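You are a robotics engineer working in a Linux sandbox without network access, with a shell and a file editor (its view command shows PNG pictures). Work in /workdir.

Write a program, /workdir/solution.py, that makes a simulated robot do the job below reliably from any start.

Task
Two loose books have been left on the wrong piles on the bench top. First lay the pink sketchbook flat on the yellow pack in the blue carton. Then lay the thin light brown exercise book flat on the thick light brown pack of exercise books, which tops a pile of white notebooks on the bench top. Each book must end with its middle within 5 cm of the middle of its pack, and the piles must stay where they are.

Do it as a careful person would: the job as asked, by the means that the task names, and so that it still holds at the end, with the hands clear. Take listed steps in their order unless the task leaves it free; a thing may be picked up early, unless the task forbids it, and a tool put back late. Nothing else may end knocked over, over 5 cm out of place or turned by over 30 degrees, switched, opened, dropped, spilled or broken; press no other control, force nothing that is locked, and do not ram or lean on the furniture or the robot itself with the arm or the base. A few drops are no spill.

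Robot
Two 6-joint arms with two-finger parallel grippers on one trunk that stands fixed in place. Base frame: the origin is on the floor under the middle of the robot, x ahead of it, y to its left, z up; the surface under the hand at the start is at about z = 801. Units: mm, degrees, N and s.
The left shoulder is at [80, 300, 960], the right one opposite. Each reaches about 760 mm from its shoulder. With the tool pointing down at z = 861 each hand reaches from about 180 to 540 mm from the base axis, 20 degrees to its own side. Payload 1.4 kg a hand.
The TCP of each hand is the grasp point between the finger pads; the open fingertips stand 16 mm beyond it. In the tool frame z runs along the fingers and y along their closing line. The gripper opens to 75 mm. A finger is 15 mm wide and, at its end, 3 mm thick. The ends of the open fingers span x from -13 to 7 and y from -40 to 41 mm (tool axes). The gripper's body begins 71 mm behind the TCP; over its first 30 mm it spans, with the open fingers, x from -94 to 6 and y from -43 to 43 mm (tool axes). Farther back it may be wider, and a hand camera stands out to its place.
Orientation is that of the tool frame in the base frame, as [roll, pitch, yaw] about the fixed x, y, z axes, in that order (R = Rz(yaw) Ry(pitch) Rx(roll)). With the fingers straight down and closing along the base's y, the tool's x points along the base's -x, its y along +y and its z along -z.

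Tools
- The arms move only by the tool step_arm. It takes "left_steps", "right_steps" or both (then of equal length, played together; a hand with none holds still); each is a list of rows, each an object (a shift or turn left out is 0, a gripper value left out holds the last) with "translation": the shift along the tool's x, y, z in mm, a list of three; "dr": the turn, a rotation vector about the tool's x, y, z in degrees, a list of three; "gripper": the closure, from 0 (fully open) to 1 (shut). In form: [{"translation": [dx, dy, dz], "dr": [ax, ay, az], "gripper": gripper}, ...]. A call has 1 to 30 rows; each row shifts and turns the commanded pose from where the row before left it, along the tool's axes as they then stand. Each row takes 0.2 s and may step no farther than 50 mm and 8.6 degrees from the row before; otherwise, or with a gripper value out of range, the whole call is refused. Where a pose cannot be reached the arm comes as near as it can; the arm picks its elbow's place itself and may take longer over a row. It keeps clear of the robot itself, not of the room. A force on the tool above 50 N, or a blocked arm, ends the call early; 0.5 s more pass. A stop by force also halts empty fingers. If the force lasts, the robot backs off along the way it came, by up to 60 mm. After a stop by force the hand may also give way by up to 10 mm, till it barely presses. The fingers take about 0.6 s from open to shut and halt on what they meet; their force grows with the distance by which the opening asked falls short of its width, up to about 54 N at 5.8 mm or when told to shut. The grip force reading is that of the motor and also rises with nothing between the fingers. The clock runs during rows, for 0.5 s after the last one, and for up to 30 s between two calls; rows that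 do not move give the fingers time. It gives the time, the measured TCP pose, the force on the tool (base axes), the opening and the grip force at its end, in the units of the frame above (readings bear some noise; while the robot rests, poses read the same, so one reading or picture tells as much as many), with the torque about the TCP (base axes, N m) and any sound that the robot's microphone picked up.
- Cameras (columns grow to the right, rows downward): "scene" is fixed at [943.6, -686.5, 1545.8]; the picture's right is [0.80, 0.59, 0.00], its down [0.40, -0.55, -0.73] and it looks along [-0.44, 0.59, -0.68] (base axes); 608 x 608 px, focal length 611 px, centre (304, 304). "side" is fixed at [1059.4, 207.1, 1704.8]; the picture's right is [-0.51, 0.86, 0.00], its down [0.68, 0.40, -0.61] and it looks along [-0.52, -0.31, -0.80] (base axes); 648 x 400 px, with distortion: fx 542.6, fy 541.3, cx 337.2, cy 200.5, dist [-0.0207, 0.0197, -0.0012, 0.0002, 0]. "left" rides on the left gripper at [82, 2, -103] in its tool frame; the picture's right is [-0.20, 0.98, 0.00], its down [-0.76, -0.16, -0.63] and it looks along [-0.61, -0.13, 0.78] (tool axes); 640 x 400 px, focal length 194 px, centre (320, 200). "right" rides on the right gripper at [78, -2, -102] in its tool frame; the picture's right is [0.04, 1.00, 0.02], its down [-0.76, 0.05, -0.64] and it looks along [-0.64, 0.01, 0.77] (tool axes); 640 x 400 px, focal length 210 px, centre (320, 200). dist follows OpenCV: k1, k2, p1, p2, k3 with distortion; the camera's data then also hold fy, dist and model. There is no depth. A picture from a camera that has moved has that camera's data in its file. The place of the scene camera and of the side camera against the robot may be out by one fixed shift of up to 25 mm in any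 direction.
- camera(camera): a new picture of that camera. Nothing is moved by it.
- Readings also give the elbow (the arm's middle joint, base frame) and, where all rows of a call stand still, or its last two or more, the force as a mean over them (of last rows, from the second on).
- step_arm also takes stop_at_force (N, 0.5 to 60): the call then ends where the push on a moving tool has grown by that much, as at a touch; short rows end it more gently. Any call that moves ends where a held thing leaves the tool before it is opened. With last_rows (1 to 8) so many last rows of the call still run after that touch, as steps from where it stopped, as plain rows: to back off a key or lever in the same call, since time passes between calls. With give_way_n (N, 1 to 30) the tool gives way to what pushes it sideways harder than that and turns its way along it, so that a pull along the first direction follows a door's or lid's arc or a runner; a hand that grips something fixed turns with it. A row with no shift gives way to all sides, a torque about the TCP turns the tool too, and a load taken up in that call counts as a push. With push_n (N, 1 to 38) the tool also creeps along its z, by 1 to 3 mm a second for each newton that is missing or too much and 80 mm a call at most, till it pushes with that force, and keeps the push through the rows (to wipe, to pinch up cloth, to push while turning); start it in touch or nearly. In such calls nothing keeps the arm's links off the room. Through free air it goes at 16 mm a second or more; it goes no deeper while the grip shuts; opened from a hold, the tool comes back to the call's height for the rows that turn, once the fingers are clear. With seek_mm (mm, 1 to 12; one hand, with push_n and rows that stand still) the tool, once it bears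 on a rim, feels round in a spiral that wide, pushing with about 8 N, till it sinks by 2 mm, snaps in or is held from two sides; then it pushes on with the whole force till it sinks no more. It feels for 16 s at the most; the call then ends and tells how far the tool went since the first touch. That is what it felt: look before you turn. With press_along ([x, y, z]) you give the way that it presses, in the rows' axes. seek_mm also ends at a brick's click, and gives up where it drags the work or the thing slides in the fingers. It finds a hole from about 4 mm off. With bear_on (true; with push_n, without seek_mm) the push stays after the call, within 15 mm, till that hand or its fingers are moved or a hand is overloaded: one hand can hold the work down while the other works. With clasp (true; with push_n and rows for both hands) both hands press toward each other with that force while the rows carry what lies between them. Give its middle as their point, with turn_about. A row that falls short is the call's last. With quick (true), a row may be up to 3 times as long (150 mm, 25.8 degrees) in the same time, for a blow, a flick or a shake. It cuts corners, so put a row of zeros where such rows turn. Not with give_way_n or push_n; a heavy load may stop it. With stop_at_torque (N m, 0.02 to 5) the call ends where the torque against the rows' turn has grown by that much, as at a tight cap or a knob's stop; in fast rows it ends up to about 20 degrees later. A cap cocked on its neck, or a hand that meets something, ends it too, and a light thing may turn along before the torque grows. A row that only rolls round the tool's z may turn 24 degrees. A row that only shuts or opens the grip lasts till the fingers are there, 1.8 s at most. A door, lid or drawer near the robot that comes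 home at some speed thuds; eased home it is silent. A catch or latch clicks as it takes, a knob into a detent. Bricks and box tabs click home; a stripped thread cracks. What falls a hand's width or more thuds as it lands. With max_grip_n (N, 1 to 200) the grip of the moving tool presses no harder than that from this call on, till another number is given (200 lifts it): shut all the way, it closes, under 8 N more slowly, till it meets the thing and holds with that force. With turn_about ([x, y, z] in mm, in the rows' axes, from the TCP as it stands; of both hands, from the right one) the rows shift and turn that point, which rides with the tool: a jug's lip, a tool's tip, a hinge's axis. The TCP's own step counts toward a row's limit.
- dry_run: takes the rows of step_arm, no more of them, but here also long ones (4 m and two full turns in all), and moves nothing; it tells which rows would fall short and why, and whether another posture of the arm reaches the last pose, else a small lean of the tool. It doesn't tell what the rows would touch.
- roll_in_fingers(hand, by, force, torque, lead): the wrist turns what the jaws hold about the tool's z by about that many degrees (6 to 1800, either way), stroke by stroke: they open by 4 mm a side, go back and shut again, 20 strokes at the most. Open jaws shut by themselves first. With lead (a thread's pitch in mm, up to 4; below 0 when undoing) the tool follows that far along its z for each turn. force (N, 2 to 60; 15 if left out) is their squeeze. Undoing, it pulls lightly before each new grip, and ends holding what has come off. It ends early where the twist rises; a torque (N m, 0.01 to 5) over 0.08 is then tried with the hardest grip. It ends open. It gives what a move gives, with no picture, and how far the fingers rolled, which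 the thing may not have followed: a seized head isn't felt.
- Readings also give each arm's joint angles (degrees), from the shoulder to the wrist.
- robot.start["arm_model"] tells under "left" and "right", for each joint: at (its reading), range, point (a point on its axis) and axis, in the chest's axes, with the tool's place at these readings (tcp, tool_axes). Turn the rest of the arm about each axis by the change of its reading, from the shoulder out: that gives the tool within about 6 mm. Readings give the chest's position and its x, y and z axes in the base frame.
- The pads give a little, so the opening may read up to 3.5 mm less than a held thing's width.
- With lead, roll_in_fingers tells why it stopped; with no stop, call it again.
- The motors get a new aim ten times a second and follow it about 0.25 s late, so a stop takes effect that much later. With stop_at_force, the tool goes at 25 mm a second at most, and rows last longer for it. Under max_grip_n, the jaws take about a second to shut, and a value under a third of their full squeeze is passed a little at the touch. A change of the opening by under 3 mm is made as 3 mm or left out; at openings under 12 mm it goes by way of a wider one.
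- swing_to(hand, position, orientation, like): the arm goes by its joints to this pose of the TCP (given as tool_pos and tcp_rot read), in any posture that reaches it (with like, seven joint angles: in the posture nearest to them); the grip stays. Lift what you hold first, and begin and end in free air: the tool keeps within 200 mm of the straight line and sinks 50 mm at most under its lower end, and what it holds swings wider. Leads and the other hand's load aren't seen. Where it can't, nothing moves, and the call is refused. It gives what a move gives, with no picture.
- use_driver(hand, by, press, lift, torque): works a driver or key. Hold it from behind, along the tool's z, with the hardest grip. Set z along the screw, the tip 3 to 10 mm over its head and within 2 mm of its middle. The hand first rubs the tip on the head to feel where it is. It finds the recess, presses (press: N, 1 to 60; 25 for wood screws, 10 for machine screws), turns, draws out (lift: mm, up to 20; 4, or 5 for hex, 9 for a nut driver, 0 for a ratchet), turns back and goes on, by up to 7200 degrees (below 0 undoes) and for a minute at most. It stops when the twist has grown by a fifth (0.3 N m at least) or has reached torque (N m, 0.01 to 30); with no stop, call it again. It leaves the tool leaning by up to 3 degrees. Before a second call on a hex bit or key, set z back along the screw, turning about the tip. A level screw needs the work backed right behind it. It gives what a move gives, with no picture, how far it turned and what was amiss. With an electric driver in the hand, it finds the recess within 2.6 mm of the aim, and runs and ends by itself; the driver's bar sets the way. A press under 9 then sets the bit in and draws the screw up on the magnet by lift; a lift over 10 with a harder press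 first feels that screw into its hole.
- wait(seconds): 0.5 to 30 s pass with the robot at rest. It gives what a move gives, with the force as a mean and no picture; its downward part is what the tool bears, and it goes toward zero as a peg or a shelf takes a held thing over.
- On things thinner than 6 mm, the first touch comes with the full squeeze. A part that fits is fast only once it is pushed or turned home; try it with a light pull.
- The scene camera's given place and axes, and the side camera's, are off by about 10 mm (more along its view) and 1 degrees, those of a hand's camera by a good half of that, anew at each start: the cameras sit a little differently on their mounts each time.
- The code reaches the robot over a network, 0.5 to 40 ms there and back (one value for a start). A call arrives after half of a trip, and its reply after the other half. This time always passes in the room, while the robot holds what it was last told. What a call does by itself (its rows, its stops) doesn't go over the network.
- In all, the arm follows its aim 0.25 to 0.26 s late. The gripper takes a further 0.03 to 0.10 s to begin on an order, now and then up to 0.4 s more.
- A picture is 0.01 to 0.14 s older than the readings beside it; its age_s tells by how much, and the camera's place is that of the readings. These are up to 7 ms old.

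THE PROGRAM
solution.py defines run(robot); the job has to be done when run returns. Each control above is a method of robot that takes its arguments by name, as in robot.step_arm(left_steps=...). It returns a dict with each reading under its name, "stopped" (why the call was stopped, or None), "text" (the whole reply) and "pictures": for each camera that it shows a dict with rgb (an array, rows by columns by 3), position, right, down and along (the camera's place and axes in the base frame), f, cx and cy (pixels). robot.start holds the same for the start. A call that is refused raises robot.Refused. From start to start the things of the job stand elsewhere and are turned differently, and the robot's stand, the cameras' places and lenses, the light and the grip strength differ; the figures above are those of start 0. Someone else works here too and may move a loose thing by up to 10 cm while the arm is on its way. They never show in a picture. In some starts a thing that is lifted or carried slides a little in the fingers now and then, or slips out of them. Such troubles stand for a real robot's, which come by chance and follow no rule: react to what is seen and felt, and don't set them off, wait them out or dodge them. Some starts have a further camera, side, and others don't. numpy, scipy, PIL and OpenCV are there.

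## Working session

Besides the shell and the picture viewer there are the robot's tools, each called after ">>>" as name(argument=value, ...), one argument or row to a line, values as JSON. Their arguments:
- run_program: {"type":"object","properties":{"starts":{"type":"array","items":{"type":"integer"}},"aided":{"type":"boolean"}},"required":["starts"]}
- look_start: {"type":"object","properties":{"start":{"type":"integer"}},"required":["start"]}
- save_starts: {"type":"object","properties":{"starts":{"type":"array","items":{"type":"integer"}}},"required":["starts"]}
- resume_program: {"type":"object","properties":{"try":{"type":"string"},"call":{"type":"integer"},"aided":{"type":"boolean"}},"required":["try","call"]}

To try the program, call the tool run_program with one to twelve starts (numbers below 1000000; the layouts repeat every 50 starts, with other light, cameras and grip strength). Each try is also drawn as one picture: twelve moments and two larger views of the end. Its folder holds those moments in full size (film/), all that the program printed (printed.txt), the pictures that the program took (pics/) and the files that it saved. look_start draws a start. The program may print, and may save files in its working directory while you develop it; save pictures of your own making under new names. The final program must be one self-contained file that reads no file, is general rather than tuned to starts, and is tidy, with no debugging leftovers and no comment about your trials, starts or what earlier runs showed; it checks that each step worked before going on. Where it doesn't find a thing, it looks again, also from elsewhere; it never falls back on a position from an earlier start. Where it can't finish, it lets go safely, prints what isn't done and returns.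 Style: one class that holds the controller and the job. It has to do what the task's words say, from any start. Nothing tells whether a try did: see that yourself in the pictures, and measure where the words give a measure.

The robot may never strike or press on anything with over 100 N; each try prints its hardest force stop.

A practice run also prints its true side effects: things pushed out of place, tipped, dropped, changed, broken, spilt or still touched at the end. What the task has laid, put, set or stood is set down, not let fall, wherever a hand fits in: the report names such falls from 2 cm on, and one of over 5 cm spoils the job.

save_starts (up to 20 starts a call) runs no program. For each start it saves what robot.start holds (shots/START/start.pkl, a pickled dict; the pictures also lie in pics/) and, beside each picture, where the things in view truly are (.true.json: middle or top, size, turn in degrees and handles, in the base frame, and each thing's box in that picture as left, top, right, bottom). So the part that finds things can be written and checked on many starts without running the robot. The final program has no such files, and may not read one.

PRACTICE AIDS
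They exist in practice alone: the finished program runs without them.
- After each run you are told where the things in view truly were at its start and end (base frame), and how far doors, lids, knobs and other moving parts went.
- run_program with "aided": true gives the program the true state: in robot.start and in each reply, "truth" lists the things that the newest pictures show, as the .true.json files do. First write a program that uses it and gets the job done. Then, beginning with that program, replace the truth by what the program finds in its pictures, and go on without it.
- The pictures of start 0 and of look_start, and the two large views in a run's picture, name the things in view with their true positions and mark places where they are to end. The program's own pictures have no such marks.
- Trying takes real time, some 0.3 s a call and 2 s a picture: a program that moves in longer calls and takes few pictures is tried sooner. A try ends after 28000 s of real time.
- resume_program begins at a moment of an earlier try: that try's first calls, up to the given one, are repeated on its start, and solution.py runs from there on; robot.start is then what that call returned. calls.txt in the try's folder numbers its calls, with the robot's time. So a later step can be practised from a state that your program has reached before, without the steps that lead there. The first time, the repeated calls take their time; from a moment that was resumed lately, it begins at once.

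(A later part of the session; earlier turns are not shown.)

View /workdir/dev/m.png

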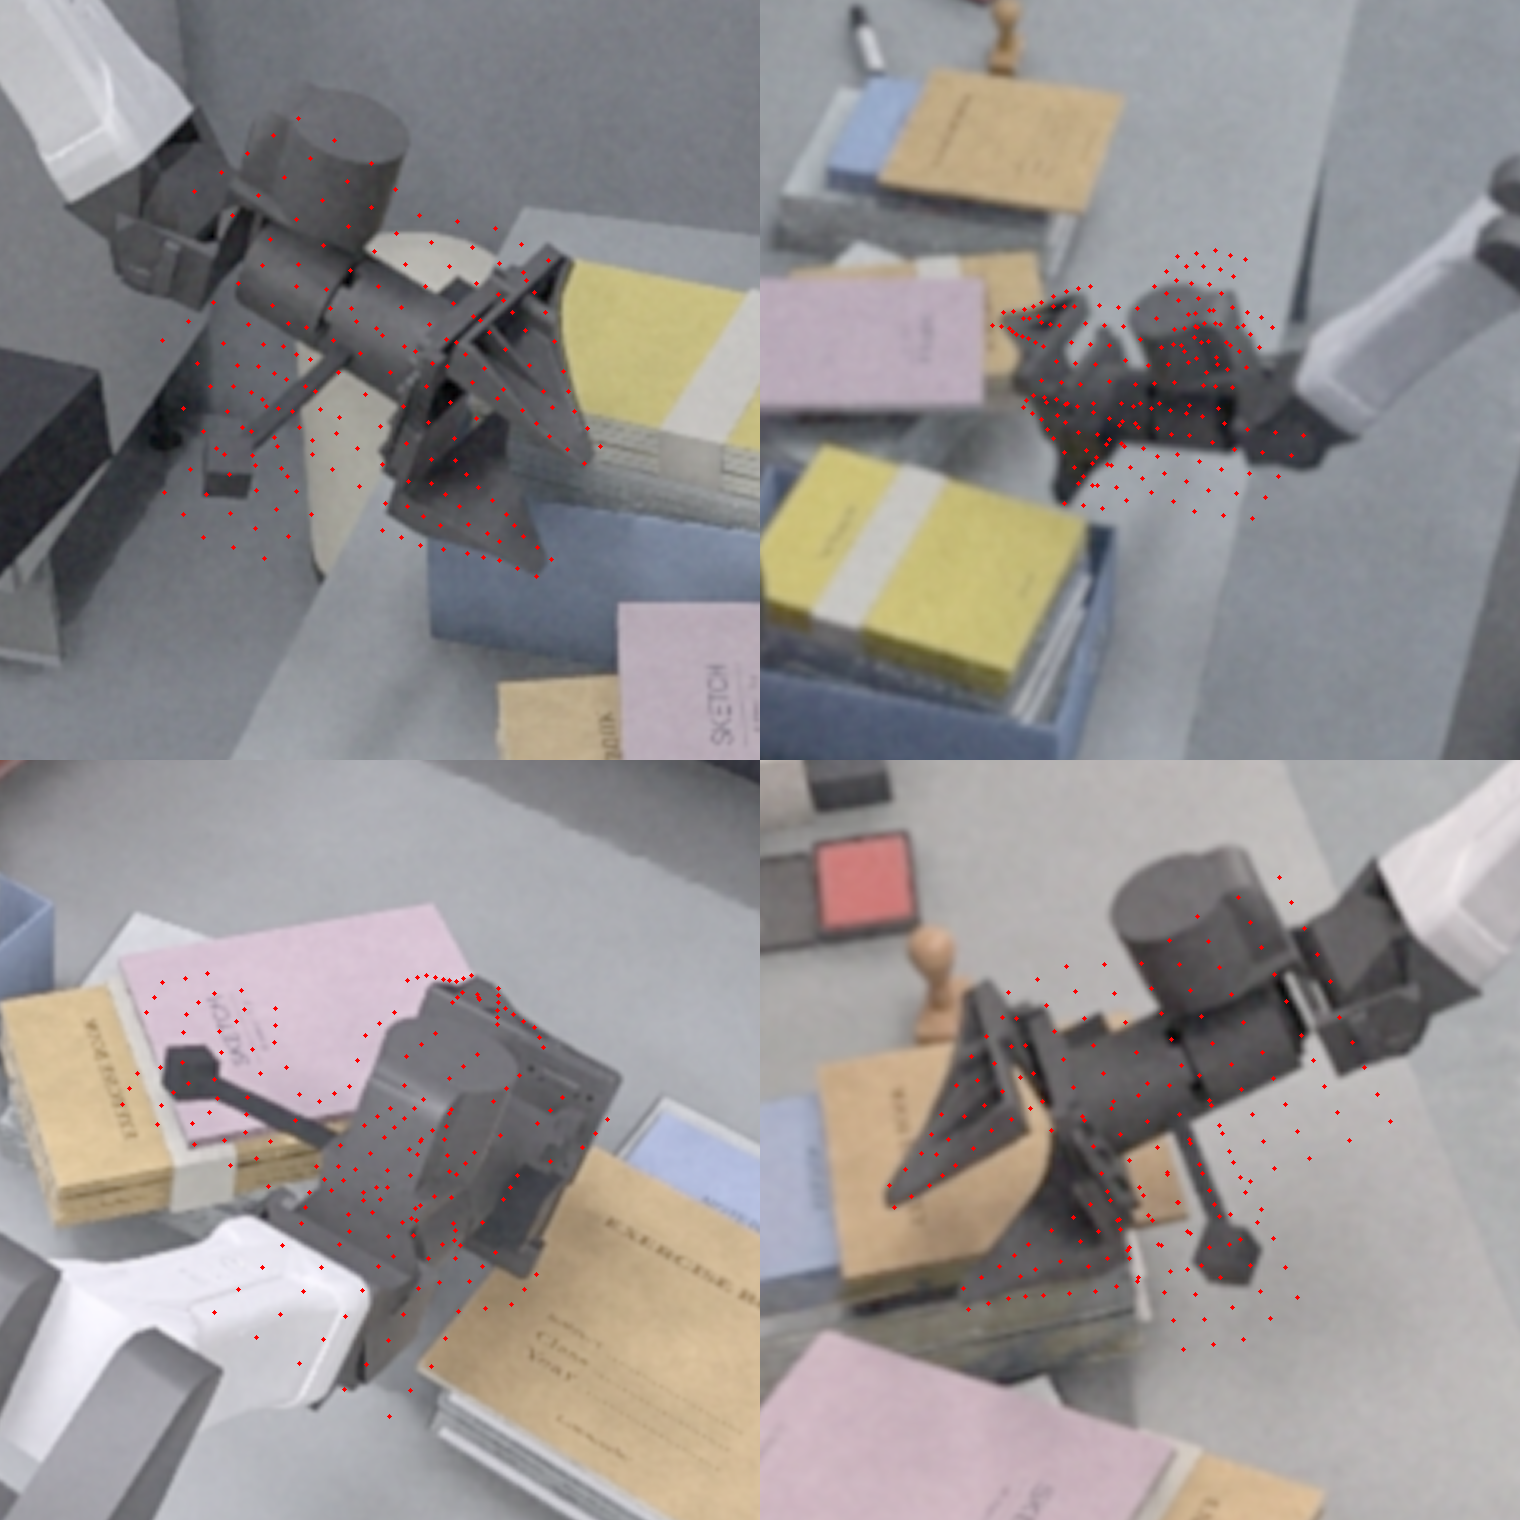

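```bash
cd /workdir/dev && cat p1_head.py
```

```text
"""Lay two loose books on their packs.

The books and packs are tracked as rectangles whose edges are fitted in all cameras, together with the errors of
the cameras' places. A book is slid on its pile until an edge stands out toward the robot, pinched there by its
faces, carried over, set down far edge first, and checked.
"""
import itertools
import math
from types import SimpleNamespace

import cv2
import numpy as np
from scipy.spatial.transform import Rotation

UP = np.array([0.0, 0.0, 1.0])
HANDS = {"left": 1, "right": -1}

# Things: colour, rough size (width, length, thickness) and rough height of the top over the bench, in mm.
THINGS = {
    "sketchbook": SimpleNamespace(colour="pink", size=(150.0, 200.0, 9.0), height=119.0),
    "exercise book": SimpleNamespace(colour="brown", size=(181.0, 186.0, 6.0), height=106.0),
    "yellow pack": SimpleNamespace(colour="yellow", size=(150.0, 210.0, 30.0), height=148.0),
    "blue pack": SimpleNamespace(colour="blue", size=(150.0, 210.0, 30.0), height=100.0),
    "brown pack": SimpleNamespace(colour="brown", size=(150.0, 210.0, 40.0), height=110.0),
}
GOALS = {"sketchbook": "yellow pack", "exercise book": "brown pack"}
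PACKS = [name for name in THINGS if name not in GOALS]
SAG = {"sketchbook": 0.04, "exercise book": 0.3}  # slope of a book that is held 100 mm from its middle
BASKET_HANDLE = np.array([75.0, 90.0, 0.0])  # about where it hangs, from the middle of the yellow pack
ROUGH_BENCH_Z = 801.0
BENCH_AREA = np.array([[200.0, -700.0], [1000.0, 700.0]])

# Ranges of hue (degrees) and saturation in the plane (log R/G, log B/G), taken against the room's grey.
COLOURS = {
    "pink": (-15, 55, 0.085, 0.33),
    "brown": (-71, -42, 0.22, 0.8),
    "yellow": (-97, -71, 0.33, 1.3),
    "blue": (95, 150, 0.14, 0.7),
}

# The estimate holds for each thing x, y, z, yaw, two tilts, width and length, and for each camera a shift and a turn.
SLOTS = {name: np.arange(8) + 8 * k for k, name in enumerate(THINGS)}
SLOTS.update({name: np.arange(6) + 8 * len(THINGS) + 6 * k for k, name in enumerate(["scene", "side", *HANDS])})
FIXED_CAMERA_DOUBT = (18.0, 18.0, 18.0, 1.0, 1.0, 1.0)
HAND_DOUBT = (6.0, 6.0, 6.0, 3.0, 3.0, 3.0)
LAID_DOUBT = (15.0, 15.0, 2.0, 8.0, 0.2, 0.2)
CORNERS = np.array([[1, -1], [1, 1], [-1, 1], [-1, -1]]) / 2

# Arm. Joints: swing, shoulder, elbow, wrist pitch, wrist yaw, roll.
SWING_AXIS = np.array([60.0, 300.0])
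SHOULDER_OUT, SHOULDER_Z = 20.0, 960.0
UPPER_ARM, FOREARM, FOREARM_BEND = 264.0, 252.3, 13.75
WRIST_LINK = 74.0
WRIST_TO_TCP = np.array([44.0, 0.0, 166.0])
JOINT_LOW = np.array([-100.0, -88.0, 18.0, -88.0, -88.0, -118.0])
JOINT_HIGH = np.array([100.0, 118.0, 175.0, 88.0, 88.0, 118.0])
JOINT_STIFFNESS = np.array([80.0, 80.0, 80.0, 10.0, 10.0, 10.0])  # N m per radian
JOINT_FRICTION = np.array([0.15, 0.7, 0.7, 0.4, 0.3, 0.3])  # degrees by which a joint trails its aim
LEVEL_TOOL = np.array([[0.0, 0.0, 1.0], [0.0, 1.0, 0.0], [-1.0, 0.0, 0.0]])
TUCKED = (-40.0, 110.0, 70.0, 0.0, 0.0)  # postures, without the swing
SURVEYING = (10.0, 55.0, 80.0, 0.0, 0.0)

# Gripper, in tool axes.
FULL_GAP = 75.0
FINGERTIP = np.array([-3.0, 0.0, 16.0])
FINGERTIP_CORNER = np.array([5.0, 0.0, 16.0])
OPEN_FINGER_OUTLINE = np.array([[-35, 37.5, -28], [-13, 37.5, 4], [4, 37.5, 15.5], [5, 41, 16], [5, 46.2, -11],
                                [5, 59.8, -44]])
# Sections of the fingers, the body and the camera: z, least x, greatest x, and the half height when the fingers are shut.
HAND_PARTS = [
    [(16, -11, 5, 3.5), (-4, -18, 6, 7), (-20, -31, 8, 13), (-44, -48, 10, 24), (-65, -60, 12, 28)],
    [(-68, -100, 12, 47), (-100, -100, 12, 47), (-135, -85, 0, 40), (-170, -90, 0, 48), (-215, -90, 0, 48)],
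    [(-82, 65, 105, 27), (-110, 50, 115, 27), (-140, 20, 105, 27)],
]
HAND_POINTS = np.array([(x, side * y, z) for part in HAND_PARTS for front, rear in zip(part, part[1:])
                        for z, least, greatest, y in np.linspace(front, rear, 3)
                        for x in np.linspace(least, greatest, 2 + int(greatest - least) // 25) for side in (1, -1)])

# Handling, in mm, degrees and N.
BITE = 24.0  # how far the fingertips go in from a book's edge
PINCH_GAP = 72.0
CARRY_HEIGHT = 25.0
BOOK_WEIGHT, PACK_WEIGHT = 1.7, 6.0
FINGER_ROOM = 14.0  # between the lower finger and the pack, as a book is set down
PUSH_GAP, PUSH_RUN_UP = 42.0, 13.0
PUSH_PRESS, PUSH_FORCE = 3.0, 2.0
TIPPING_LOAD = 14.0  # a pack may stand out over the front of its pile: the load stays within this of its middle
WELL_CENTRED, CENTRED = 40.0, 47.0
WELL_SEEN = 0.3  # share of an outline
EASY_GRASP = 70.0  # cost below which no push is considered


def turn(axis, degrees):
    c, s = math.cos(math.radians(degrees)), math.sin(math.radians(degrees))
    if axis == "y":
        return np.array([[c, 0.0, s], [0.0, 1.0, 0.0], [-s, 0.0, c]])
    return np.array([[c, -s, 0.0], [s, c, 0.0], [0.0, 0.0, 1.0]])


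def spin(vector):
    """Matrix of a rotation vector in degrees."""
    return cv2.Rodrigues(np.radians(np.asarray(vector, float)))[0]


def spin_between(axes, other):
    """Rotation vector in degrees, in the first frame, that leads to the second."""
    return Rotation.from_matrix(axes.T @ other).as_rotvec(degrees=True)


def towards(degrees):
    return turn("z", degrees)[:, 0]


def bearing(vector):
    return math.degrees(math.atan2(vector[1], vector[0]))


def slope_of(direction):
    """Degrees by which a unit vector points below level."""
    return math.degrees(math.asin(-direction[2]))


def wrap(degrees, period=360.0):
    return (degrees + period / 2) % period - period / 2


def level(vector):
    return vector * (1.0, 1.0, 0.0)


def length(vectors):
    return np.linalg.norm(vectors, axis=-1)


def grid(*ranges):
    return np.stack(np.meshgrid(*ranges, indexing="ij"), axis=-1).reshape(-1, len(ranges)).astype(float)


def tool_axes(heading, pitch, roll):
    """Tool pointing along `heading`, `pitch` below level; with a roll of +-90 the fingers close up and down."""
    return turn("z", heading) @ turn("y", pitch) @ LEVEL_TOOL @ turn("z", roll)


def tip_pose(tip, axes, gap=0.0):
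    """Pose of the TCP that puts the lower fingertip at `tip` when the fingers are `gap` apart."""
    return tip - axes @ FINGERTIP + axes[:, 1] * math.copysign(gap / 2, axes[2, 1]), axes


def fingertip(pose):
    return pose[0] + pose[1] @ FINGERTIP


def hand_points(pose, gap):
    """Points on the outside of the fingers, the gripper's body and the camera."""
    spread = np.sign(HAND_POINTS) * (0, gap / 2, 0) * (HAND_POINTS[:, 2:] >= HAND_PARTS[0][-1][0])
    return pose[0] + (HAND_POINTS + spread) @ pose[1].T


def shifted(pose, shift):
    return pose[0] + shift, pose[1]


def straight_path(start, end, step, turn_step):
    """Poses that lead from one pose to another in steps of at most so many mm and degrees."""
    shift, rotation = end[0] - start[0], spin_between(start[1], end[1])
    count = math.ceil(max(1, length(shift) / step, length(rotation) / turn_step))
    return [(start[0] + share * shift, start[1] @ spin(share * rotation)) for share in np.arange(1, count + 1) / count]


def arm_base(hand):
    return np.array([SWING_AXIS[0], SWING_AXIS[1] * HANDS[hand], SHOULDER_Z])


def arm_pose(hand, joints):
    """Pose of the TCP at these joint angles."""
    swing, shoulder, elbow, pitch, yaw, roll = joints
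    slopes = np.array([shoulder, shoulder + elbow - FOREARM_BEND, shoulder + elbow + pitch]) - 90
    links = np.array([UPPER_ARM, FOREARM, WRIST_LINK])
    wrist = (SHOULDER_OUT + links @ np.cos(np.radians(slopes)), 0.0, -links @ np.sin(np.radians(slopes)))
    axes = turn("z", swing) @ turn("y", slopes[2]) @ turn("z", yaw) @ LEVEL_TOOL @ turn("z", roll)
    return arm_base(hand) + turn("z", swing) @ wrist + axes @ WRIST_TO_TCP, axes


def arm_joints(hand, pose):
    """Joint angles for a pose of the TCP, elbow up; beyond reach the elbow comes out straight."""
    position, axes = pose
    wrist = position - axes @ WRIST_TO_TCP - arm_base(hand)
    swing = bearing(wrist)
    local = turn("z", -swing) @ axes
    yaw = math.degrees(math.atan2(local[1, 2], math.hypot(local[0, 2], local[2, 2])))
    slope = math.degrees(math.atan2(-local[2, 2], local[0, 2]))
    roll = bearing((turn("y", slope) @ turn("z", yaw) @ LEVEL_TOOL).T @ local[:, 0])
    out = math.hypot(wrist[0], wrist[1]) - SHOULDER_OUT - WRIST_LINK * math.cos(math.radians(slope))
    up = wrist[2] + WRIST_LINK * math.sin(math.radians(slope))
    cosine = (out ** 2 + up ** 2 - UPPER_ARM ** 2 - FOREARM ** 2) / (2 * UPPER_ARM * FOREARM)
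    bend = math.acos(max(-1.0, min(1.0, cosine)))
    shoulder = bearing((up, out)) - bearing((UPPER_ARM + FOREARM * math.cos(bend), FOREARM * math.sin(bend)))
    elbow = math.degrees(bend) + FOREARM_BEND
    return np.array([swing, shoulder, elbow, slope + 90 - shoulder - elbow, yaw, roll])


def joint_margin(hand, *poses):
    """Degrees left to the nearest joint limit over these poses."""
    joints = np.array([arm_joints(hand, pose) for pose in poses])
    return min((joints - JOINT_LOW).min(), (JOINT_HIGH - joints).min())


def raised(hand, joints):
    """These joint angles with the shoulder turned back so that the hand comes up by about a hand's width."""
    reach = length(arm_pose(hand, joints)[0] - arm_base(hand))
    return joints - np.array([0, math.degrees(110 / reach), 0, 0, 0, 0])


def joint_give(hand, joints, force):
    """How far beyond `joints` the soft motors must aim for the fingertips to exert `force`."""
    levers = np.array([fingertip(arm_pose(hand, joints + step)) - fingertip(arm_pose(hand, joints - step))
                       for step in np.eye(6) / 2]) / math.radians(1) / 1000
    return np.degrees(levers @ force / JOINT_STIFFNESS)


def sample(image, pixels):
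    """Values of the image at these pixel places; zero outside it."""
    flat = np.clip(pixels - 0.5, -10, 5000).astype(np.float32).reshape(len(pixels), -1, 2)
    return cv2.remap(image, flat, None, cv2.INTER_LINEAR).reshape(pixels.shape[:-1] + image.shape[2:])


def to_pixels(view, points):
    """Pixel places of points given in a camera's axes; those behind it land far outside the picture."""
    depth = points[..., 2:]
    return np.where(depth > 15, view.centre + view.focal * points[..., :2] / np.maximum(depth, 15), -1e4)


def in_picture(view, pixels, margin=3):
    return ((pixels > margin) & (pixels < np.array(view.light.shape[::-1]) - margin)).all(axis=-1)


def rim_points(count):
    """Points round the unit square, and the outward normal at each."""
    shares = (np.arange(count)[:, None] + 1) / (count + 1)
    sides = list(zip(CORNERS, np.roll(CORNERS, -1, axis=0)))
    return np.vstack([a + shares * (b - a) for a, b in sides]), np.repeat([a + b for a, b in sides], count, axis=0)


def on_face(box, spots):
    """Base-frame places of points given in mm on a box's top face."""
    return box.top + spots @ box.axes[:, :2].T


def beyond_rim(box, points):
    """How far points lie outside a box's outline seen from above; negative inside."""
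    excess = np.abs((points - box.top) @ turn("z", box.yaw)[:, :2]) - box.size / 2
    return length(np.maximum(excess, 0)) + np.minimum(excess.max(axis=-1), 0)


def placed(box, top, yaw):
    return SimpleNamespace(top=top, yaw=yaw, axes=turn("z", yaw), size=box.size, thickness=box.thickness)


def pushed(box, point, shift):
    """Where a box comes to lie when a finger takes this point of it along by `shift`."""
    lever = level(point - box.top)
    degrees = math.degrees(np.cross(lever, shift)[2] / (lever @ lever + box.size @ box.size / 6))
    return placed(box, box.top + lever + shift - turn("z", degrees) @ lever, box.yaw + degrees)


def offset_cost(offset):
    return 0.3 * offset + 1.5 * max(offset - 26, 0)


def ways_out(box, points, clear):
    """For each side of a box, the shift that way that takes all the points `clear` mm outside its outline."""
    shifts = []
    for quarter in range(4):
        outward, aside, _ = turn("z", box.yaw + 90 * quarter).T
        depth, width = np.roll(box.size, quarter) / 2 + clear
        in_line = np.abs((points - box.top) @ aside) < width
        shifts.append(np.max(in_line * (depth - (points - box.top) @ outward), axis=-1, initial=0)[..., None] * outward)
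    return np.stack(shifts, axis=-2)


def undercut(pitch):
    """How far below a book the lower fingertip goes in or out."""
    return max(13.0, 3 + BITE * math.tan(math.radians(pitch)))


def points_below_book(heading, pitch, roll):
    """The points of the open hand that can meet a book's pack, taken from the lower fingertip."""
    points = hand_points(tip_pose(np.zeros(3), tool_axes(heading, pitch, roll), PINCH_GAP), PINCH_GAP)
    return points[points[:, 2] < undercut(pitch) + 4]


def droop(book, spots):
    """How a book that is pinched at these spots sags along its own two axes."""
    return -SAG[book] * spots / 100 * (length(spots)[..., None] / 100) ** 3


def downhill(grasp, pitch):
    """How a held book falls away along its own two axes."""
    return towards(grasp.angle)[:2] * math.sin(math.radians(pitch)) + grasp.droop


def pinch_poses(grasp, box, pitch):
    """The poses by which a grasp takes a book from the place `box` or, in reverse, leaves it there.

    The fingers point a little down, so the pinched edge rises as they shut, while the far edge stays on the pack."""
    heading = box.yaw + grasp.angle
    axes, ahead = tool_axes(heading, pitch, grasp.roll), towards(heading)
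    tip = on_face(box, grasp.spot)
    inside = tip_pose(tip - UP * (box.thickness + undercut(pitch)), axes, PINCH_GAP)
    rise = ((CORNERS * box.size - grasp.spot) @ downhill(grasp, pitch)).max()
    shut = tip_pose(tip + UP * (rise - box.thickness / 2) + ahead * rise * math.radians(pitch) / 2, axes)
    points = hand_points(inside, PINCH_GAP)
    way = next((way for way in range(42, 90, 8)
                if beyond_rim(box, points[points[:, 2] < tip[2]] - way * ahead).min() > 13), 90)
    return SimpleNamespace(look=shifted(inside, 45 * UP - (way + 15) * ahead), front=shifted(inside, -way * ahead),
                           inside=inside, shut=shut, place=(*box.top, box.yaw, 0, 0))
```

```bash
cd /workdir/dev && cat p3_move.py p4_plan.py
```

```text
    # ---- moving ----

    def restart_from_readings(self, hand):
        arm = self.arms[hand]
        arm.aim = self.read_pose(hand)
        arm.joints = arm_joints(hand, arm.aim)
        arm.lead, arm.force = np.zeros(6), np.zeros(3)

    def drive(self, hand, path, gap=None, force=None):
        """Follow a path of joint angles while the gap and the force at the fingertips go over to new values.

        The motors aim beyond the path by what friction and the force take from the soft joints."""
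        arm, rows = self.arms[hand], []
        gaps = np.linspace(arm.gap, arm.gap if gap is None else gap, len(path) + 1)[1:]
        forces = np.linspace(arm.force, arm.force if force is None else force, len(path) + 1)[1:]
        for joints, opening, push in zip(path, gaps, forces):
            arm.lead = np.clip(arm.lead + 3 * (joints - arm.joints), np.minimum(arm.lead, -JOINT_FRICTION),
                               np.maximum(arm.lead, JOINT_FRICTION))
            arm.joints, arm.gap, arm.force = joints, opening, push
            motors = np.clip(joints + arm.lead + joint_give(hand, joints, push), JOINT_LOW, JOINT_HIGH)
            for aim in straight_path(arm.aim, arm_pose(hand, motors), 48, 8.4):
                rows.append({"translation": ((aim[0] - arm.aim[0]) @ arm.aim[1]).tolist(),
                             "dr": spin_between(arm.aim[1], aim[1]).tolist(), "gripper": float(1 - opening / FULL_GAP)})
                arm.aim = aim
        for first in range(0, len(rows), 30):
            self.readings = self.robot.step_arm(**{hand + "_steps": rows[first:first + 30]})
            if self.readings["stopped"] or "out of reach" in self.readings["text"]:
                self.restart_from_readings(hand)
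                raise RuntimeError(f"the {hand} arm fell short: {self.readings['stopped'] or 'out of reach'}")

    def as_read(self, hand, pose):
        """What the tool's pose reads when it truly is `pose`."""
        shift, rotation = self.arms[hand].error
        axes = pose[1] @ rotation.T
        return pose[0] - axes @ shift, axes

    def true_pose(self, hand):
        (position, axes), (shift, rotation) = self.read_pose(hand), self.arms[hand].error
        return position + axes @ shift, axes @ rotation

    def move(self, hand, pose, step=20.0, gap=None, force=None):
        poses = straight_path(arm_pose(hand, self.arms[hand].joints), self.as_read(hand, pose), step, step / 4)
        self.drive(hand, [arm_joints(hand, each) for each in poses], gap, force)

    def grip(self, hand, gap):
        """Set the gap, give the fingers time and return the gap that they reach."""
        self.arms[hand].gap = gap
        self.drive(hand, [self.arms[hand].joints] * 3)
        return self.readings[hand + "_finger_gap"]

    def settle(self, hand, within=3.0):
        """Push the motors' aim on until the joints have got where they should be."""
        arm = self.arms[hand]
        for _ in range(5):
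            pose = self.read_pose(hand)
            if length(pose[0] - arm_pose(hand, arm.joints)[0]) < within:
                break
            arm.lead = np.clip(arm.lead + arm.joints - arm_joints(hand, pose), -JOINT_FRICTION - 1, JOINT_FRICTION + 1)
            self.drive(hand, [arm.joints] * 2)

    def swing(self, hand, *postures, gap=None):
        """Go through these joint angles, in free air."""
        path = [self.arms[hand].joints]
        for joints in postures:
            count = len(straight_path(arm_pose(hand, path[-1]), arm_pose(hand, joints), 36, 7))
            path.extend(np.linspace(path[-1], joints, count + 1)[1:])
        self.drive(hand, path[1:], gap, np.zeros(3))

    def reach_out(self, hand, pose, gap):
        """Bring the tucked hand down to a pose near the piles."""
        joints = arm_joints(hand, pose)
        self.swing(hand, (joints[0], *TUCKED), raised(hand, joints), joints, gap=gap)

    def withdraw(self, hand):
        """Take the hand up and back from the piles."""
        joints = self.arms[hand].joints
        self.swing(hand, raised(hand, joints), (joints[0], *TUCKED), gap=FULL_GAP)

    # ---- planning ----

    def clearance(self, poses, gap, ignore=()):
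        """Least distance of the hand from the things, and from the wider piles and the carton under the packs."""
        points = np.vstack([hand_points(pose, gap) for pose in poses])
        least = np.inf
        for name in self.seen:
            box = self.box(name)
            aside, above = beyond_rim(box, points), points[:, 2] - box.top[2]
            if name not in ignore:
                least = min(least, np.maximum(aside, above).min())
            if name in PACKS:
                least = min(least, np.maximum(aside - 42, above + 40).min())
        return least

    def can_pinch(self, book, hand, poses):
        return (joint_margin(hand, poses.inside, poses.front, poses.shut, poses.look) > 5
                and self.clearance([poses.look, *straight_path(poses.front, poses.inside, 25, 90), poses.front], PINCH_GAP, [book]) > 2)

    def grasps(self, book, box):
        """Ways to pinch the book at the place `box` where it stands out over its pack, the best first."""
        pack, goal = self.box(self.pack_under(book)), self.box(GOALS[book])
        entries, normals = rim_points(23)
        angles = [angle for angle in range(0, 360, 10) if abs(wrap(box.yaw + angle)) < 75]
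        found = []
        for angle, roll, pitch in itertools.product(angles, (90, -90), (10, 17, 24, 31, 38)):
            heading = wrap(box.yaw + angle)
            ahead, aside = turn("z", angle)[:2, :2].T
            spots = entries * box.size + BITE * ahead
            insets = (box.size / 2 - np.abs(spots)).min(axis=1)
            usable = (normals @ ahead < -0.5) & (insets > 10) & (beyond_rim(pack, on_face(box, spots)) > 0)
            spots, insets = spots[usable], insets[usable]
            tips, droops = on_face(box, spots), droop(book, spots)
            low = tips[:, None] + points_below_book(heading, pitch, roll)
            room = beyond_rim(pack, low).min(axis=1)
            offsets = length(ways_out(goal, low + goal.top - box.top, FINGER_ROOM)).min(axis=1)
            costs = (0.12 * np.abs(spots @ aside) + 150 * length(droops) + 1.2 * np.maximum(18 - insets, 0)
                     + 0.7 * pitch + 0.4 * np.maximum(12 - room, 0) ** 2)
            for k, hand in itertools.product(np.flatnonzero(room > 2.5), HANDS):
                bend = abs(heading - bearing(tips[k] - arm_base(hand)))
                if bend < 60:
                    cost = costs[k] + 0.15 * bend + 2 * (roll * HANDS[hand] < 0) + 0.03 * length(tips[k] - arm_base(hand))
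                    found.append(SimpleNamespace(cost=cost, promise=cost + offset_cost(offsets[k]), hand=hand, roll=roll,
                                                 spot=spots[k], angle=angle, pitch=pitch, droop=droops[k], floor=pack.top[2]))
        return sorted(found, key=lambda grasp: grasp.promise)

    def plan_lay(self, book, grasp, start, pack):
        """The poses that carry the pinched book from `start` and set it down on the pack, or None.

        The lower finger has to come down beside the pack, or it would drag the book along as it leaves."""
        hand, box, goal = grasp.hand, self.box(book), self.box(pack)
        direct, present = bearing(goal.top - arm_base(hand)), bearing(start[1][:, 2])
        higher = [other for other in map(self.box, set(self.seen) - {book}) if other.top[2] > goal.top[2] + 3]
        obstacles = np.vstack([self.box("yellow pack").top + BASKET_HANDLE,
                               *(on_face(other, rim_points(9)[0] * other.size) for other in higher)])
        ways = []
        for pitch, heading in itertools.product((6, 12, 19, 26), present + np.arange(-90, 91, 10)):
            axes = turn("z", heading - grasp.angle)
            low = goal.top + axes[:, :2] @ grasp.spot + points_below_book(heading, pitch, grasp.roll)
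            offsets = ways_out(goal, low, FINGER_ROOM)
            for offset in offsets[beyond_rim(goal, goal.top + offsets) < -28]:
                place = placed(box, goal.top + offset + UP * box.thickness, heading - grasp.angle)
                cost = (0.6 * pitch + 0.1 * abs(heading - present) + 0.05 * abs(heading - direct)
                        + offset_cost(length(offset)) + 0.3 * max(25 - beyond_rim(place, obstacles).min(), 0))
                ways.append((cost, pitch, place))
        for cost, pitch, place in sorted(ways, key=lambda way: way[0]):
            plan = pinch_poses(grasp, place, pitch)
            if not self.can_pinch(book, hand, plan):
                continue
            plan.cost, plan.over = cost, shifted(plan.shut, CARRY_HEIGHT * UP - 20 * level(plan.shut[1][:, 2]))
            height = fingertip(plan.over)[2] + max(grasp.floor - goal.top[2], 0)
            plan.lift = tip_pose(level(fingertip(start)) + height * UP, tool_axes(present, pitch, grasp.roll))
            path = [plan.lift, *straight_path(plan.lift, plan.over, 40, 15)]
            if joint_margin(hand, *path) > 5 and self.clearance(path, box.thickness, [book]) > 6:
                return plan
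        return None

    def plan_grasp(self, book, box):
        """The best grasp that takes the book from the place `box` to its pack, or None."""
        tried, found = set(), []
        for grasp in self.grasps(book, box):
            kind = (grasp.hand, grasp.roll, grasp.angle // 20, *np.round(grasp.spot / 30))
            if kind in tried:
                continue
            poses = pinch_poses(grasp, box, grasp.pitch)
            if self.can_pinch(book, grasp.hand, poses):
                tried.add(kind)
                grasp.lay = self.plan_lay(book, grasp, poses.shut, GOALS[book])
                if grasp.lay:
                    grasp.cost += grasp.lay.cost
                    found.append(grasp)
                if len(found) == 5:
                    break
        return min(found, key=lambda grasp: grasp.cost, default=None)

    def plan_stroke(self, book, spot, normal, distance):
        """How to push the book's edge in at `spot`, and where that leaves the book; else None.

        One finger rests on the book and so holds the other at the height of its edge, clear of the pack."""
        box, pack = self.box(book), self.box(self.pack_under(book))
        edge, inward = on_face(box, spot), -box.axes[:, :2] @ normal
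        place, shift = pushed(box, edge, distance * inward), (distance + PUSH_RUN_UP) * inward
        if beyond_rim(pack, place.top) > -25:
            return None
        outer = edge - PUSH_RUN_UP * inward - box.thickness / 2 * UP
        options = []
        for hand, skew in itertools.product(HANDS, range(-48, 49, 8)):
            direct = bearing(edge - arm_base(hand))
            bend = wrap(bearing(inward) + 90 - direct, 180) + skew
            across, gap = turn("z", skew) @ inward, PUSH_GAP / math.cos(math.radians(skew))
            inner = outer + gap * across + box.thickness / 2 * UP + np.outer((0, 1), shift)
            loads = PUSH_PRESS * (inner - pack.top) + BOOK_WEIGHT * ([box.top, place.top] - pack.top)
            forward = -loads[:, 0].min() / (PUSH_PRESS + BOOK_WEIGHT + PACK_WEIGHT)
            if forward > TIPPING_LOAD or beyond_rim(pack, inner).max() > -5 or beyond_rim(box, inner[0]) > -14:
                continue
            for pitch in range(20, 41, 4):
                if -inward @ towards(direct + bend) > math.tan(math.radians(pitch)):
                    continue
                roll = math.degrees(box.thickness / 2 / gap / math.cos(math.radians(pitch)))
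                axes = tool_axes(direct + bend, pitch, math.copysign(roll, across @ towards(direct + bend + 90)))
                down = (outer + inner[0]) / 2 - axes @ FINGERTIP_CORNER, axes
                cost = (0.4 * abs(skew) + 0.5 * abs(pitch - 36) + 0.1 * abs(bend) + 0.2 * distance + max(forward - 5, 0)
                        + 5 * (10 - box.thickness))
                options.append(SimpleNamespace(cost=cost, hand=hand, gap=gap, down=down, shift=shift, place=place,
                                               look=shifted(down, 80 * UP - 55 * level(axes[:, 2]))))
        for stroke in sorted(options, key=lambda stroke: stroke.cost):
            poses = [shifted(stroke.down, 12 * UP), shifted(stroke.down, 12 * UP + shift), stroke.look]
            if (all(joint_margin(stroke.hand, pose) > 10 for pose in poses)
                    and self.clearance([shifted(pose, -7 * UP) for pose in poses], stroke.gap, [book]) > 5):
                return stroke
        return None

    def plan_push(self, book):
        """The best stroke that brings the book to its goal or lets it be pinched, or None."""
        box, goal, found = self.box(book), self.box(GOALS[book]), []
        for normal, share, distance in itertools.product(rim_points(1)[1], (-0.41, -0.3, -0.15, 0, 0.15, 0.3, 0.41), (25, 40, 55)):
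            stroke = self.plan_stroke(book, (normal / 2 + share * normal[::-1]) * box.size, normal, distance)
            if not stroke:
                continue
            miss = length(level(stroke.place.top - goal.top))
            grasp = self.plan_grasp(book, stroke.place)
            stroke.cost += miss if miss < WELL_CENTRED else grasp.cost if grasp else np.inf
            found.append(stroke)
        return min((stroke for stroke in found if stroke.cost < np.inf), key=lambda stroke: stroke.cost, default=None)
```

```bash
cd /workdir/dev && cat p5_job.py; cat build.sh; cat show.sh; cat ed.py; cat brief.py
```

```text
    # ---- the job ----

    def survey(self, hands, swing=20.0, calibrate=False):
        """Look over the piles from high up with these hands, tuck them in, and look with the fixed cameras."""
        views = []
        for hand in hands:
            self.swing(hand, (-swing * HANDS[hand], *SURVEYING))
            views.append(self.view(hand))
            if calibrate:
                self.calibrate_mount(hand, [self.view(hand, self.robot.start["pictures"][hand]), views[-1]])
            self.swing(hand, (0.0, *TUCKED))
        self.update([self.view(camera) for camera in self.fixed_cameras] + views)

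    def find(self, book):
        """Make sure that the last look showed the book and its pack, and look from elsewhere if not."""
        for swing in (40.0, 0.0, 20.0, None):
            if self.seen.get(book, 0.0) > WELL_SEEN and GOALS[book] in self.seen and self.pack_under(book):
                return True
            if swing is not None:
                self.survey(HANDS, swing)
        return False

    def come_close(self, hand, book, pose, gap):
        """Bring the hand near the book and look; tell how far the book lies from where it was, or None if too far."""
        before = self.box(book)
        self.reach_out(hand, pose, gap)
        self.grip(hand, gap)
        self.look(hand)
        after = self.box(book)
        if length(after.top - before.top) > 15 or abs(after.yaw - before.yaw) > 8 or self.seen[book] < WELL_SEEN:
            return None
        return after.top - before.top

    def push(self, book, stroke):
        """Push the book along its pack by its edge."""
        hand = stroke.hand
        offset = self.come_close(hand, book, stroke.look, stroke.gap)
        if offset is None:
            return
        down, press = shifted(stroke.down, offset), -PUSH_PRESS * UP
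        self.move(hand, shifted(down, 35 * UP))
        self.move(hand, shifted(down, 16 * UP), 6)
        self.settle(hand)
        self.move(hand, down, 4)
        self.drive(hand, [self.arms[hand].joints] * 4, force=press)
        self.move(hand, shifted(down, stroke.shift), 4, force=press + PUSH_FORCE * stroke.shift / length(stroke.shift))
        self.drive(hand, [self.arms[hand].joints] * 3, force=np.zeros(3))
        self.move(hand, shifted(down, 0.8 * stroke.shift + 35 * UP), 8)

    def holds(self, hand, book):
        return 1.5 < self.readings[hand + "_finger_gap"] < THINGS[book].size[2] + 6

    def look_at_grasp(self, book, grasp, hanging=True):
        """Look at the held book and the packs, and put into `grasp` how the book truly sits in the fingers."""
        pose = self.true_pose(grasp.hand)
        tip, heading, pitch = fingertip(pose), bearing(pose[1][:, 2]), slope_of(pose[1][:, 2])
        flat = turn("z", heading - grasp.angle)
        tilt = np.degrees(np.cross(UP, flat[:, :2] @ downhill(grasp, pitch)))
        top = tip - spin(tilt) @ flat @ (*grasp.spot, -THINGS[book].size[2] / 2)
        self.assume(book, (*top, heading - grasp.angle, *tilt[:2]), (10, 10, 5, 6, 2.5, 2.5))
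        self.update([self.view(camera) for camera in self.fixed_cameras])
        if self.seen[book] > 0.5:
            box = self.box(book)
            grasp.spot, grasp.angle = (tip - box.top) @ box.axes[:, :2], heading - box.yaw
            if hanging:
                grasp.droop = grasp.droop - box.axes[2, :2] - downhill(grasp, pitch)

    def let_go(self, book, hand, poses):
        """Lower the pinched edge while the fingers open, and draw them out."""
        self.arms[hand].gap = THINGS[book].size[2] + 4
        self.move(hand, poses.inside, length(poses.shut[0] - poses.inside[0]) / 8, gap=PINCH_GAP, force=np.zeros(3))
        self.held = None
        self.assume(book, poses.place, LAID_DOUBT)
        self.move(hand, poses.front, 8)

    def pinch(self, book, grasp):
        """Take the book by the faces of its free edge, and tell whether it is held well."""
        hand = grasp.hand
        if self.come_close(hand, book, pinch_poses(grasp, self.box(book), grasp.pitch).look, PINCH_GAP) is None:
            return False
        poses = pinch_poses(grasp, self.box(book), grasp.pitch)
        for pose in (poses.front, poses.inside):
            self.move(hand, pose, 8)
            self.settle(hand)
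        self.move(hand, poses.shut, length(poses.shut[0] - poses.inside[0]) / 8, gap=0.0)
        self.grip(hand, 0.0)
        if self.holds(hand, book):
            self.held, self.pinched = book, poses
            self.look_at_grasp(book, grasp, hanging=False)
            if (self.box(book).size / 2 - np.abs(grasp.spot)).min() > 4:
                return True
        self.let_go(book, hand, poses)
        return False

    def lay(self, book, grasp):
        """Carry the book over, look where it hangs over its pack, and set it down far edge first."""
        hand = grasp.hand
        plan = self.plan_lay(book, grasp, self.true_pose(hand), GOALS[book]) or grasp.lay
        for stage, step, near in (("lift", 10, 8), ("over", 20, 25)):
            for _ in range(3):
                pose = getattr(plan, stage)
                self.move(hand, pose, step, force=BOOK_WEIGHT * UP)
                self.settle(hand, 8)
                if not self.holds(hand, book):
                    raise RuntimeError(f"the {book} slipped out")
                self.look_at_grasp(book, grasp)
                plan = self.plan_lay(book, grasp, pose, GOALS[book]) or plan
                if length(fingertip(getattr(plan, stage)) - fingertip(pose)) < near:
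                    break
        self.move(hand, plan.shut, 6)
        self.let_go(book, hand, plan)

    def back_off(self, hand):
        """Get free after a stop: take a held book back to where it was pinched, and draw the fingers out."""
        if self.held and self.holds(hand, self.held):
            self.move(hand, shifted(self.pinched.shut, 2 * CARRY_HEIGHT * UP))
            self.move(hand, self.pinched.shut, 6)
            self.let_go(self.held, hand, self.pinched)
        else:
            self.held, pose = None, self.true_pose(hand)
            self.move(hand, shifted(pose, -50 * pose[1][:, 2]), 8)

    def distance_from_goal(self, book):
        if self.seen.get(book, 0.0) < WELL_SEEN or self.pack_under(book) != GOALS[book]:
            return np.inf
        return length(level(self.box(book).top - self.box(GOALS[book]).top))

    def put_right(self, book):
        """Work on the book, one action and one look at a time, until it is seen to lie on its pack."""
        for _ in range(10):
            if not self.find(book) or self.distance_from_goal(book) < WELL_CENTRED:
                break
            grasp = self.plan_grasp(book, self.box(book))
            stroke = None if grasp and grasp.cost < EASY_GRASP else self.plan_push(book)
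            action = min(filter(None, (grasp, stroke)), key=lambda each: each.cost, default=None)
            if not action:
                break
            try:
                if action is stroke:
                    self.push(book, stroke)
                elif self.pinch(book, grasp):
                    self.lay(book, grasp)
            except RuntimeError as trouble:
                print(f"Starting over: {trouble}.")
                self.back_off(action.hand)
            self.withdraw(action.hand)
            self.survey([action.hand])
        return self.distance_from_goal(book) < CENTRED

    def run(self):
        for hand in HANDS:
            (x, y, z), axes = self.read_pose(hand)
            self.move(hand, (np.array([min(x - 10, 300), y, max(z, 1000)]), axes), 30)
        self.survey(HANDS, calibrate=True)
        books = list(GOALS)
        while books and self.put_right(books[0]):
            books.pop(0)
        for book in books:
            print(f"Not done: the {book} does not lie on the middle of the {GOALS[book]}.")


def run(robot):
    BookJob(robot).run()
#!/bin/bash
cd /workdir/dev
cat p1_head.py <(echo) p2_see.py p3_move.py p4_plan.py p5_job.py > ../solution.py
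if [ "$1" != final ]; then echo "NOSIDE=${NOSIDE:-0}" >> ../solution.py; cat harness.py >> ../solution.py; fi
python3 -m py_compile ../solution.py && wc -l ../solution.py
#!/bin/bash
cat /workdir/runs/$1/out.txt | sed 's/  */ /g; s/np.float64//g; s/np.int64//g; s/ dq \[[^]]*\]//; s/array//g' | grep -v -E "survey[0-9]+ swing|withdraw|<module>|come_close|settle" | cut -c1-200
def edit(f,*pairs):
    s=open(f).read()
    for a,b in zip(pairs[::2],pairs[1::2]):
        assert a in s,(f,a)
        s=s.replace(a,b)
    open(f,'w').write(s)
def between(f,a,b,new):
    s=open(f).read();i=s.index(a);k=s.index(b,i) if b else len(s)
    open(f,'w').write(s[:i]+new+s[k:])
import sys,glob,re
for d in sorted(glob.glob(f'/workdir/runs/{sys.argv[1]}_*')):
    t=open(d+'/out.txt').read().split('\n');seen=set();o=[]
    for l in t:
        l=re.sub(r' +',' ',l).strip()
        if l.startswith('T ') and 'pack' in l:
            n=l.split('[')[0]
            if n in seen:o.append(l)
            seen.add(n)
        elif re.match('STOP|SOUND|Start|Not done|Trace|.*Error',l):o.append(l[:150])
    if o:print(d.split('/')[-1],*o[:8],sep='\n   ')
```

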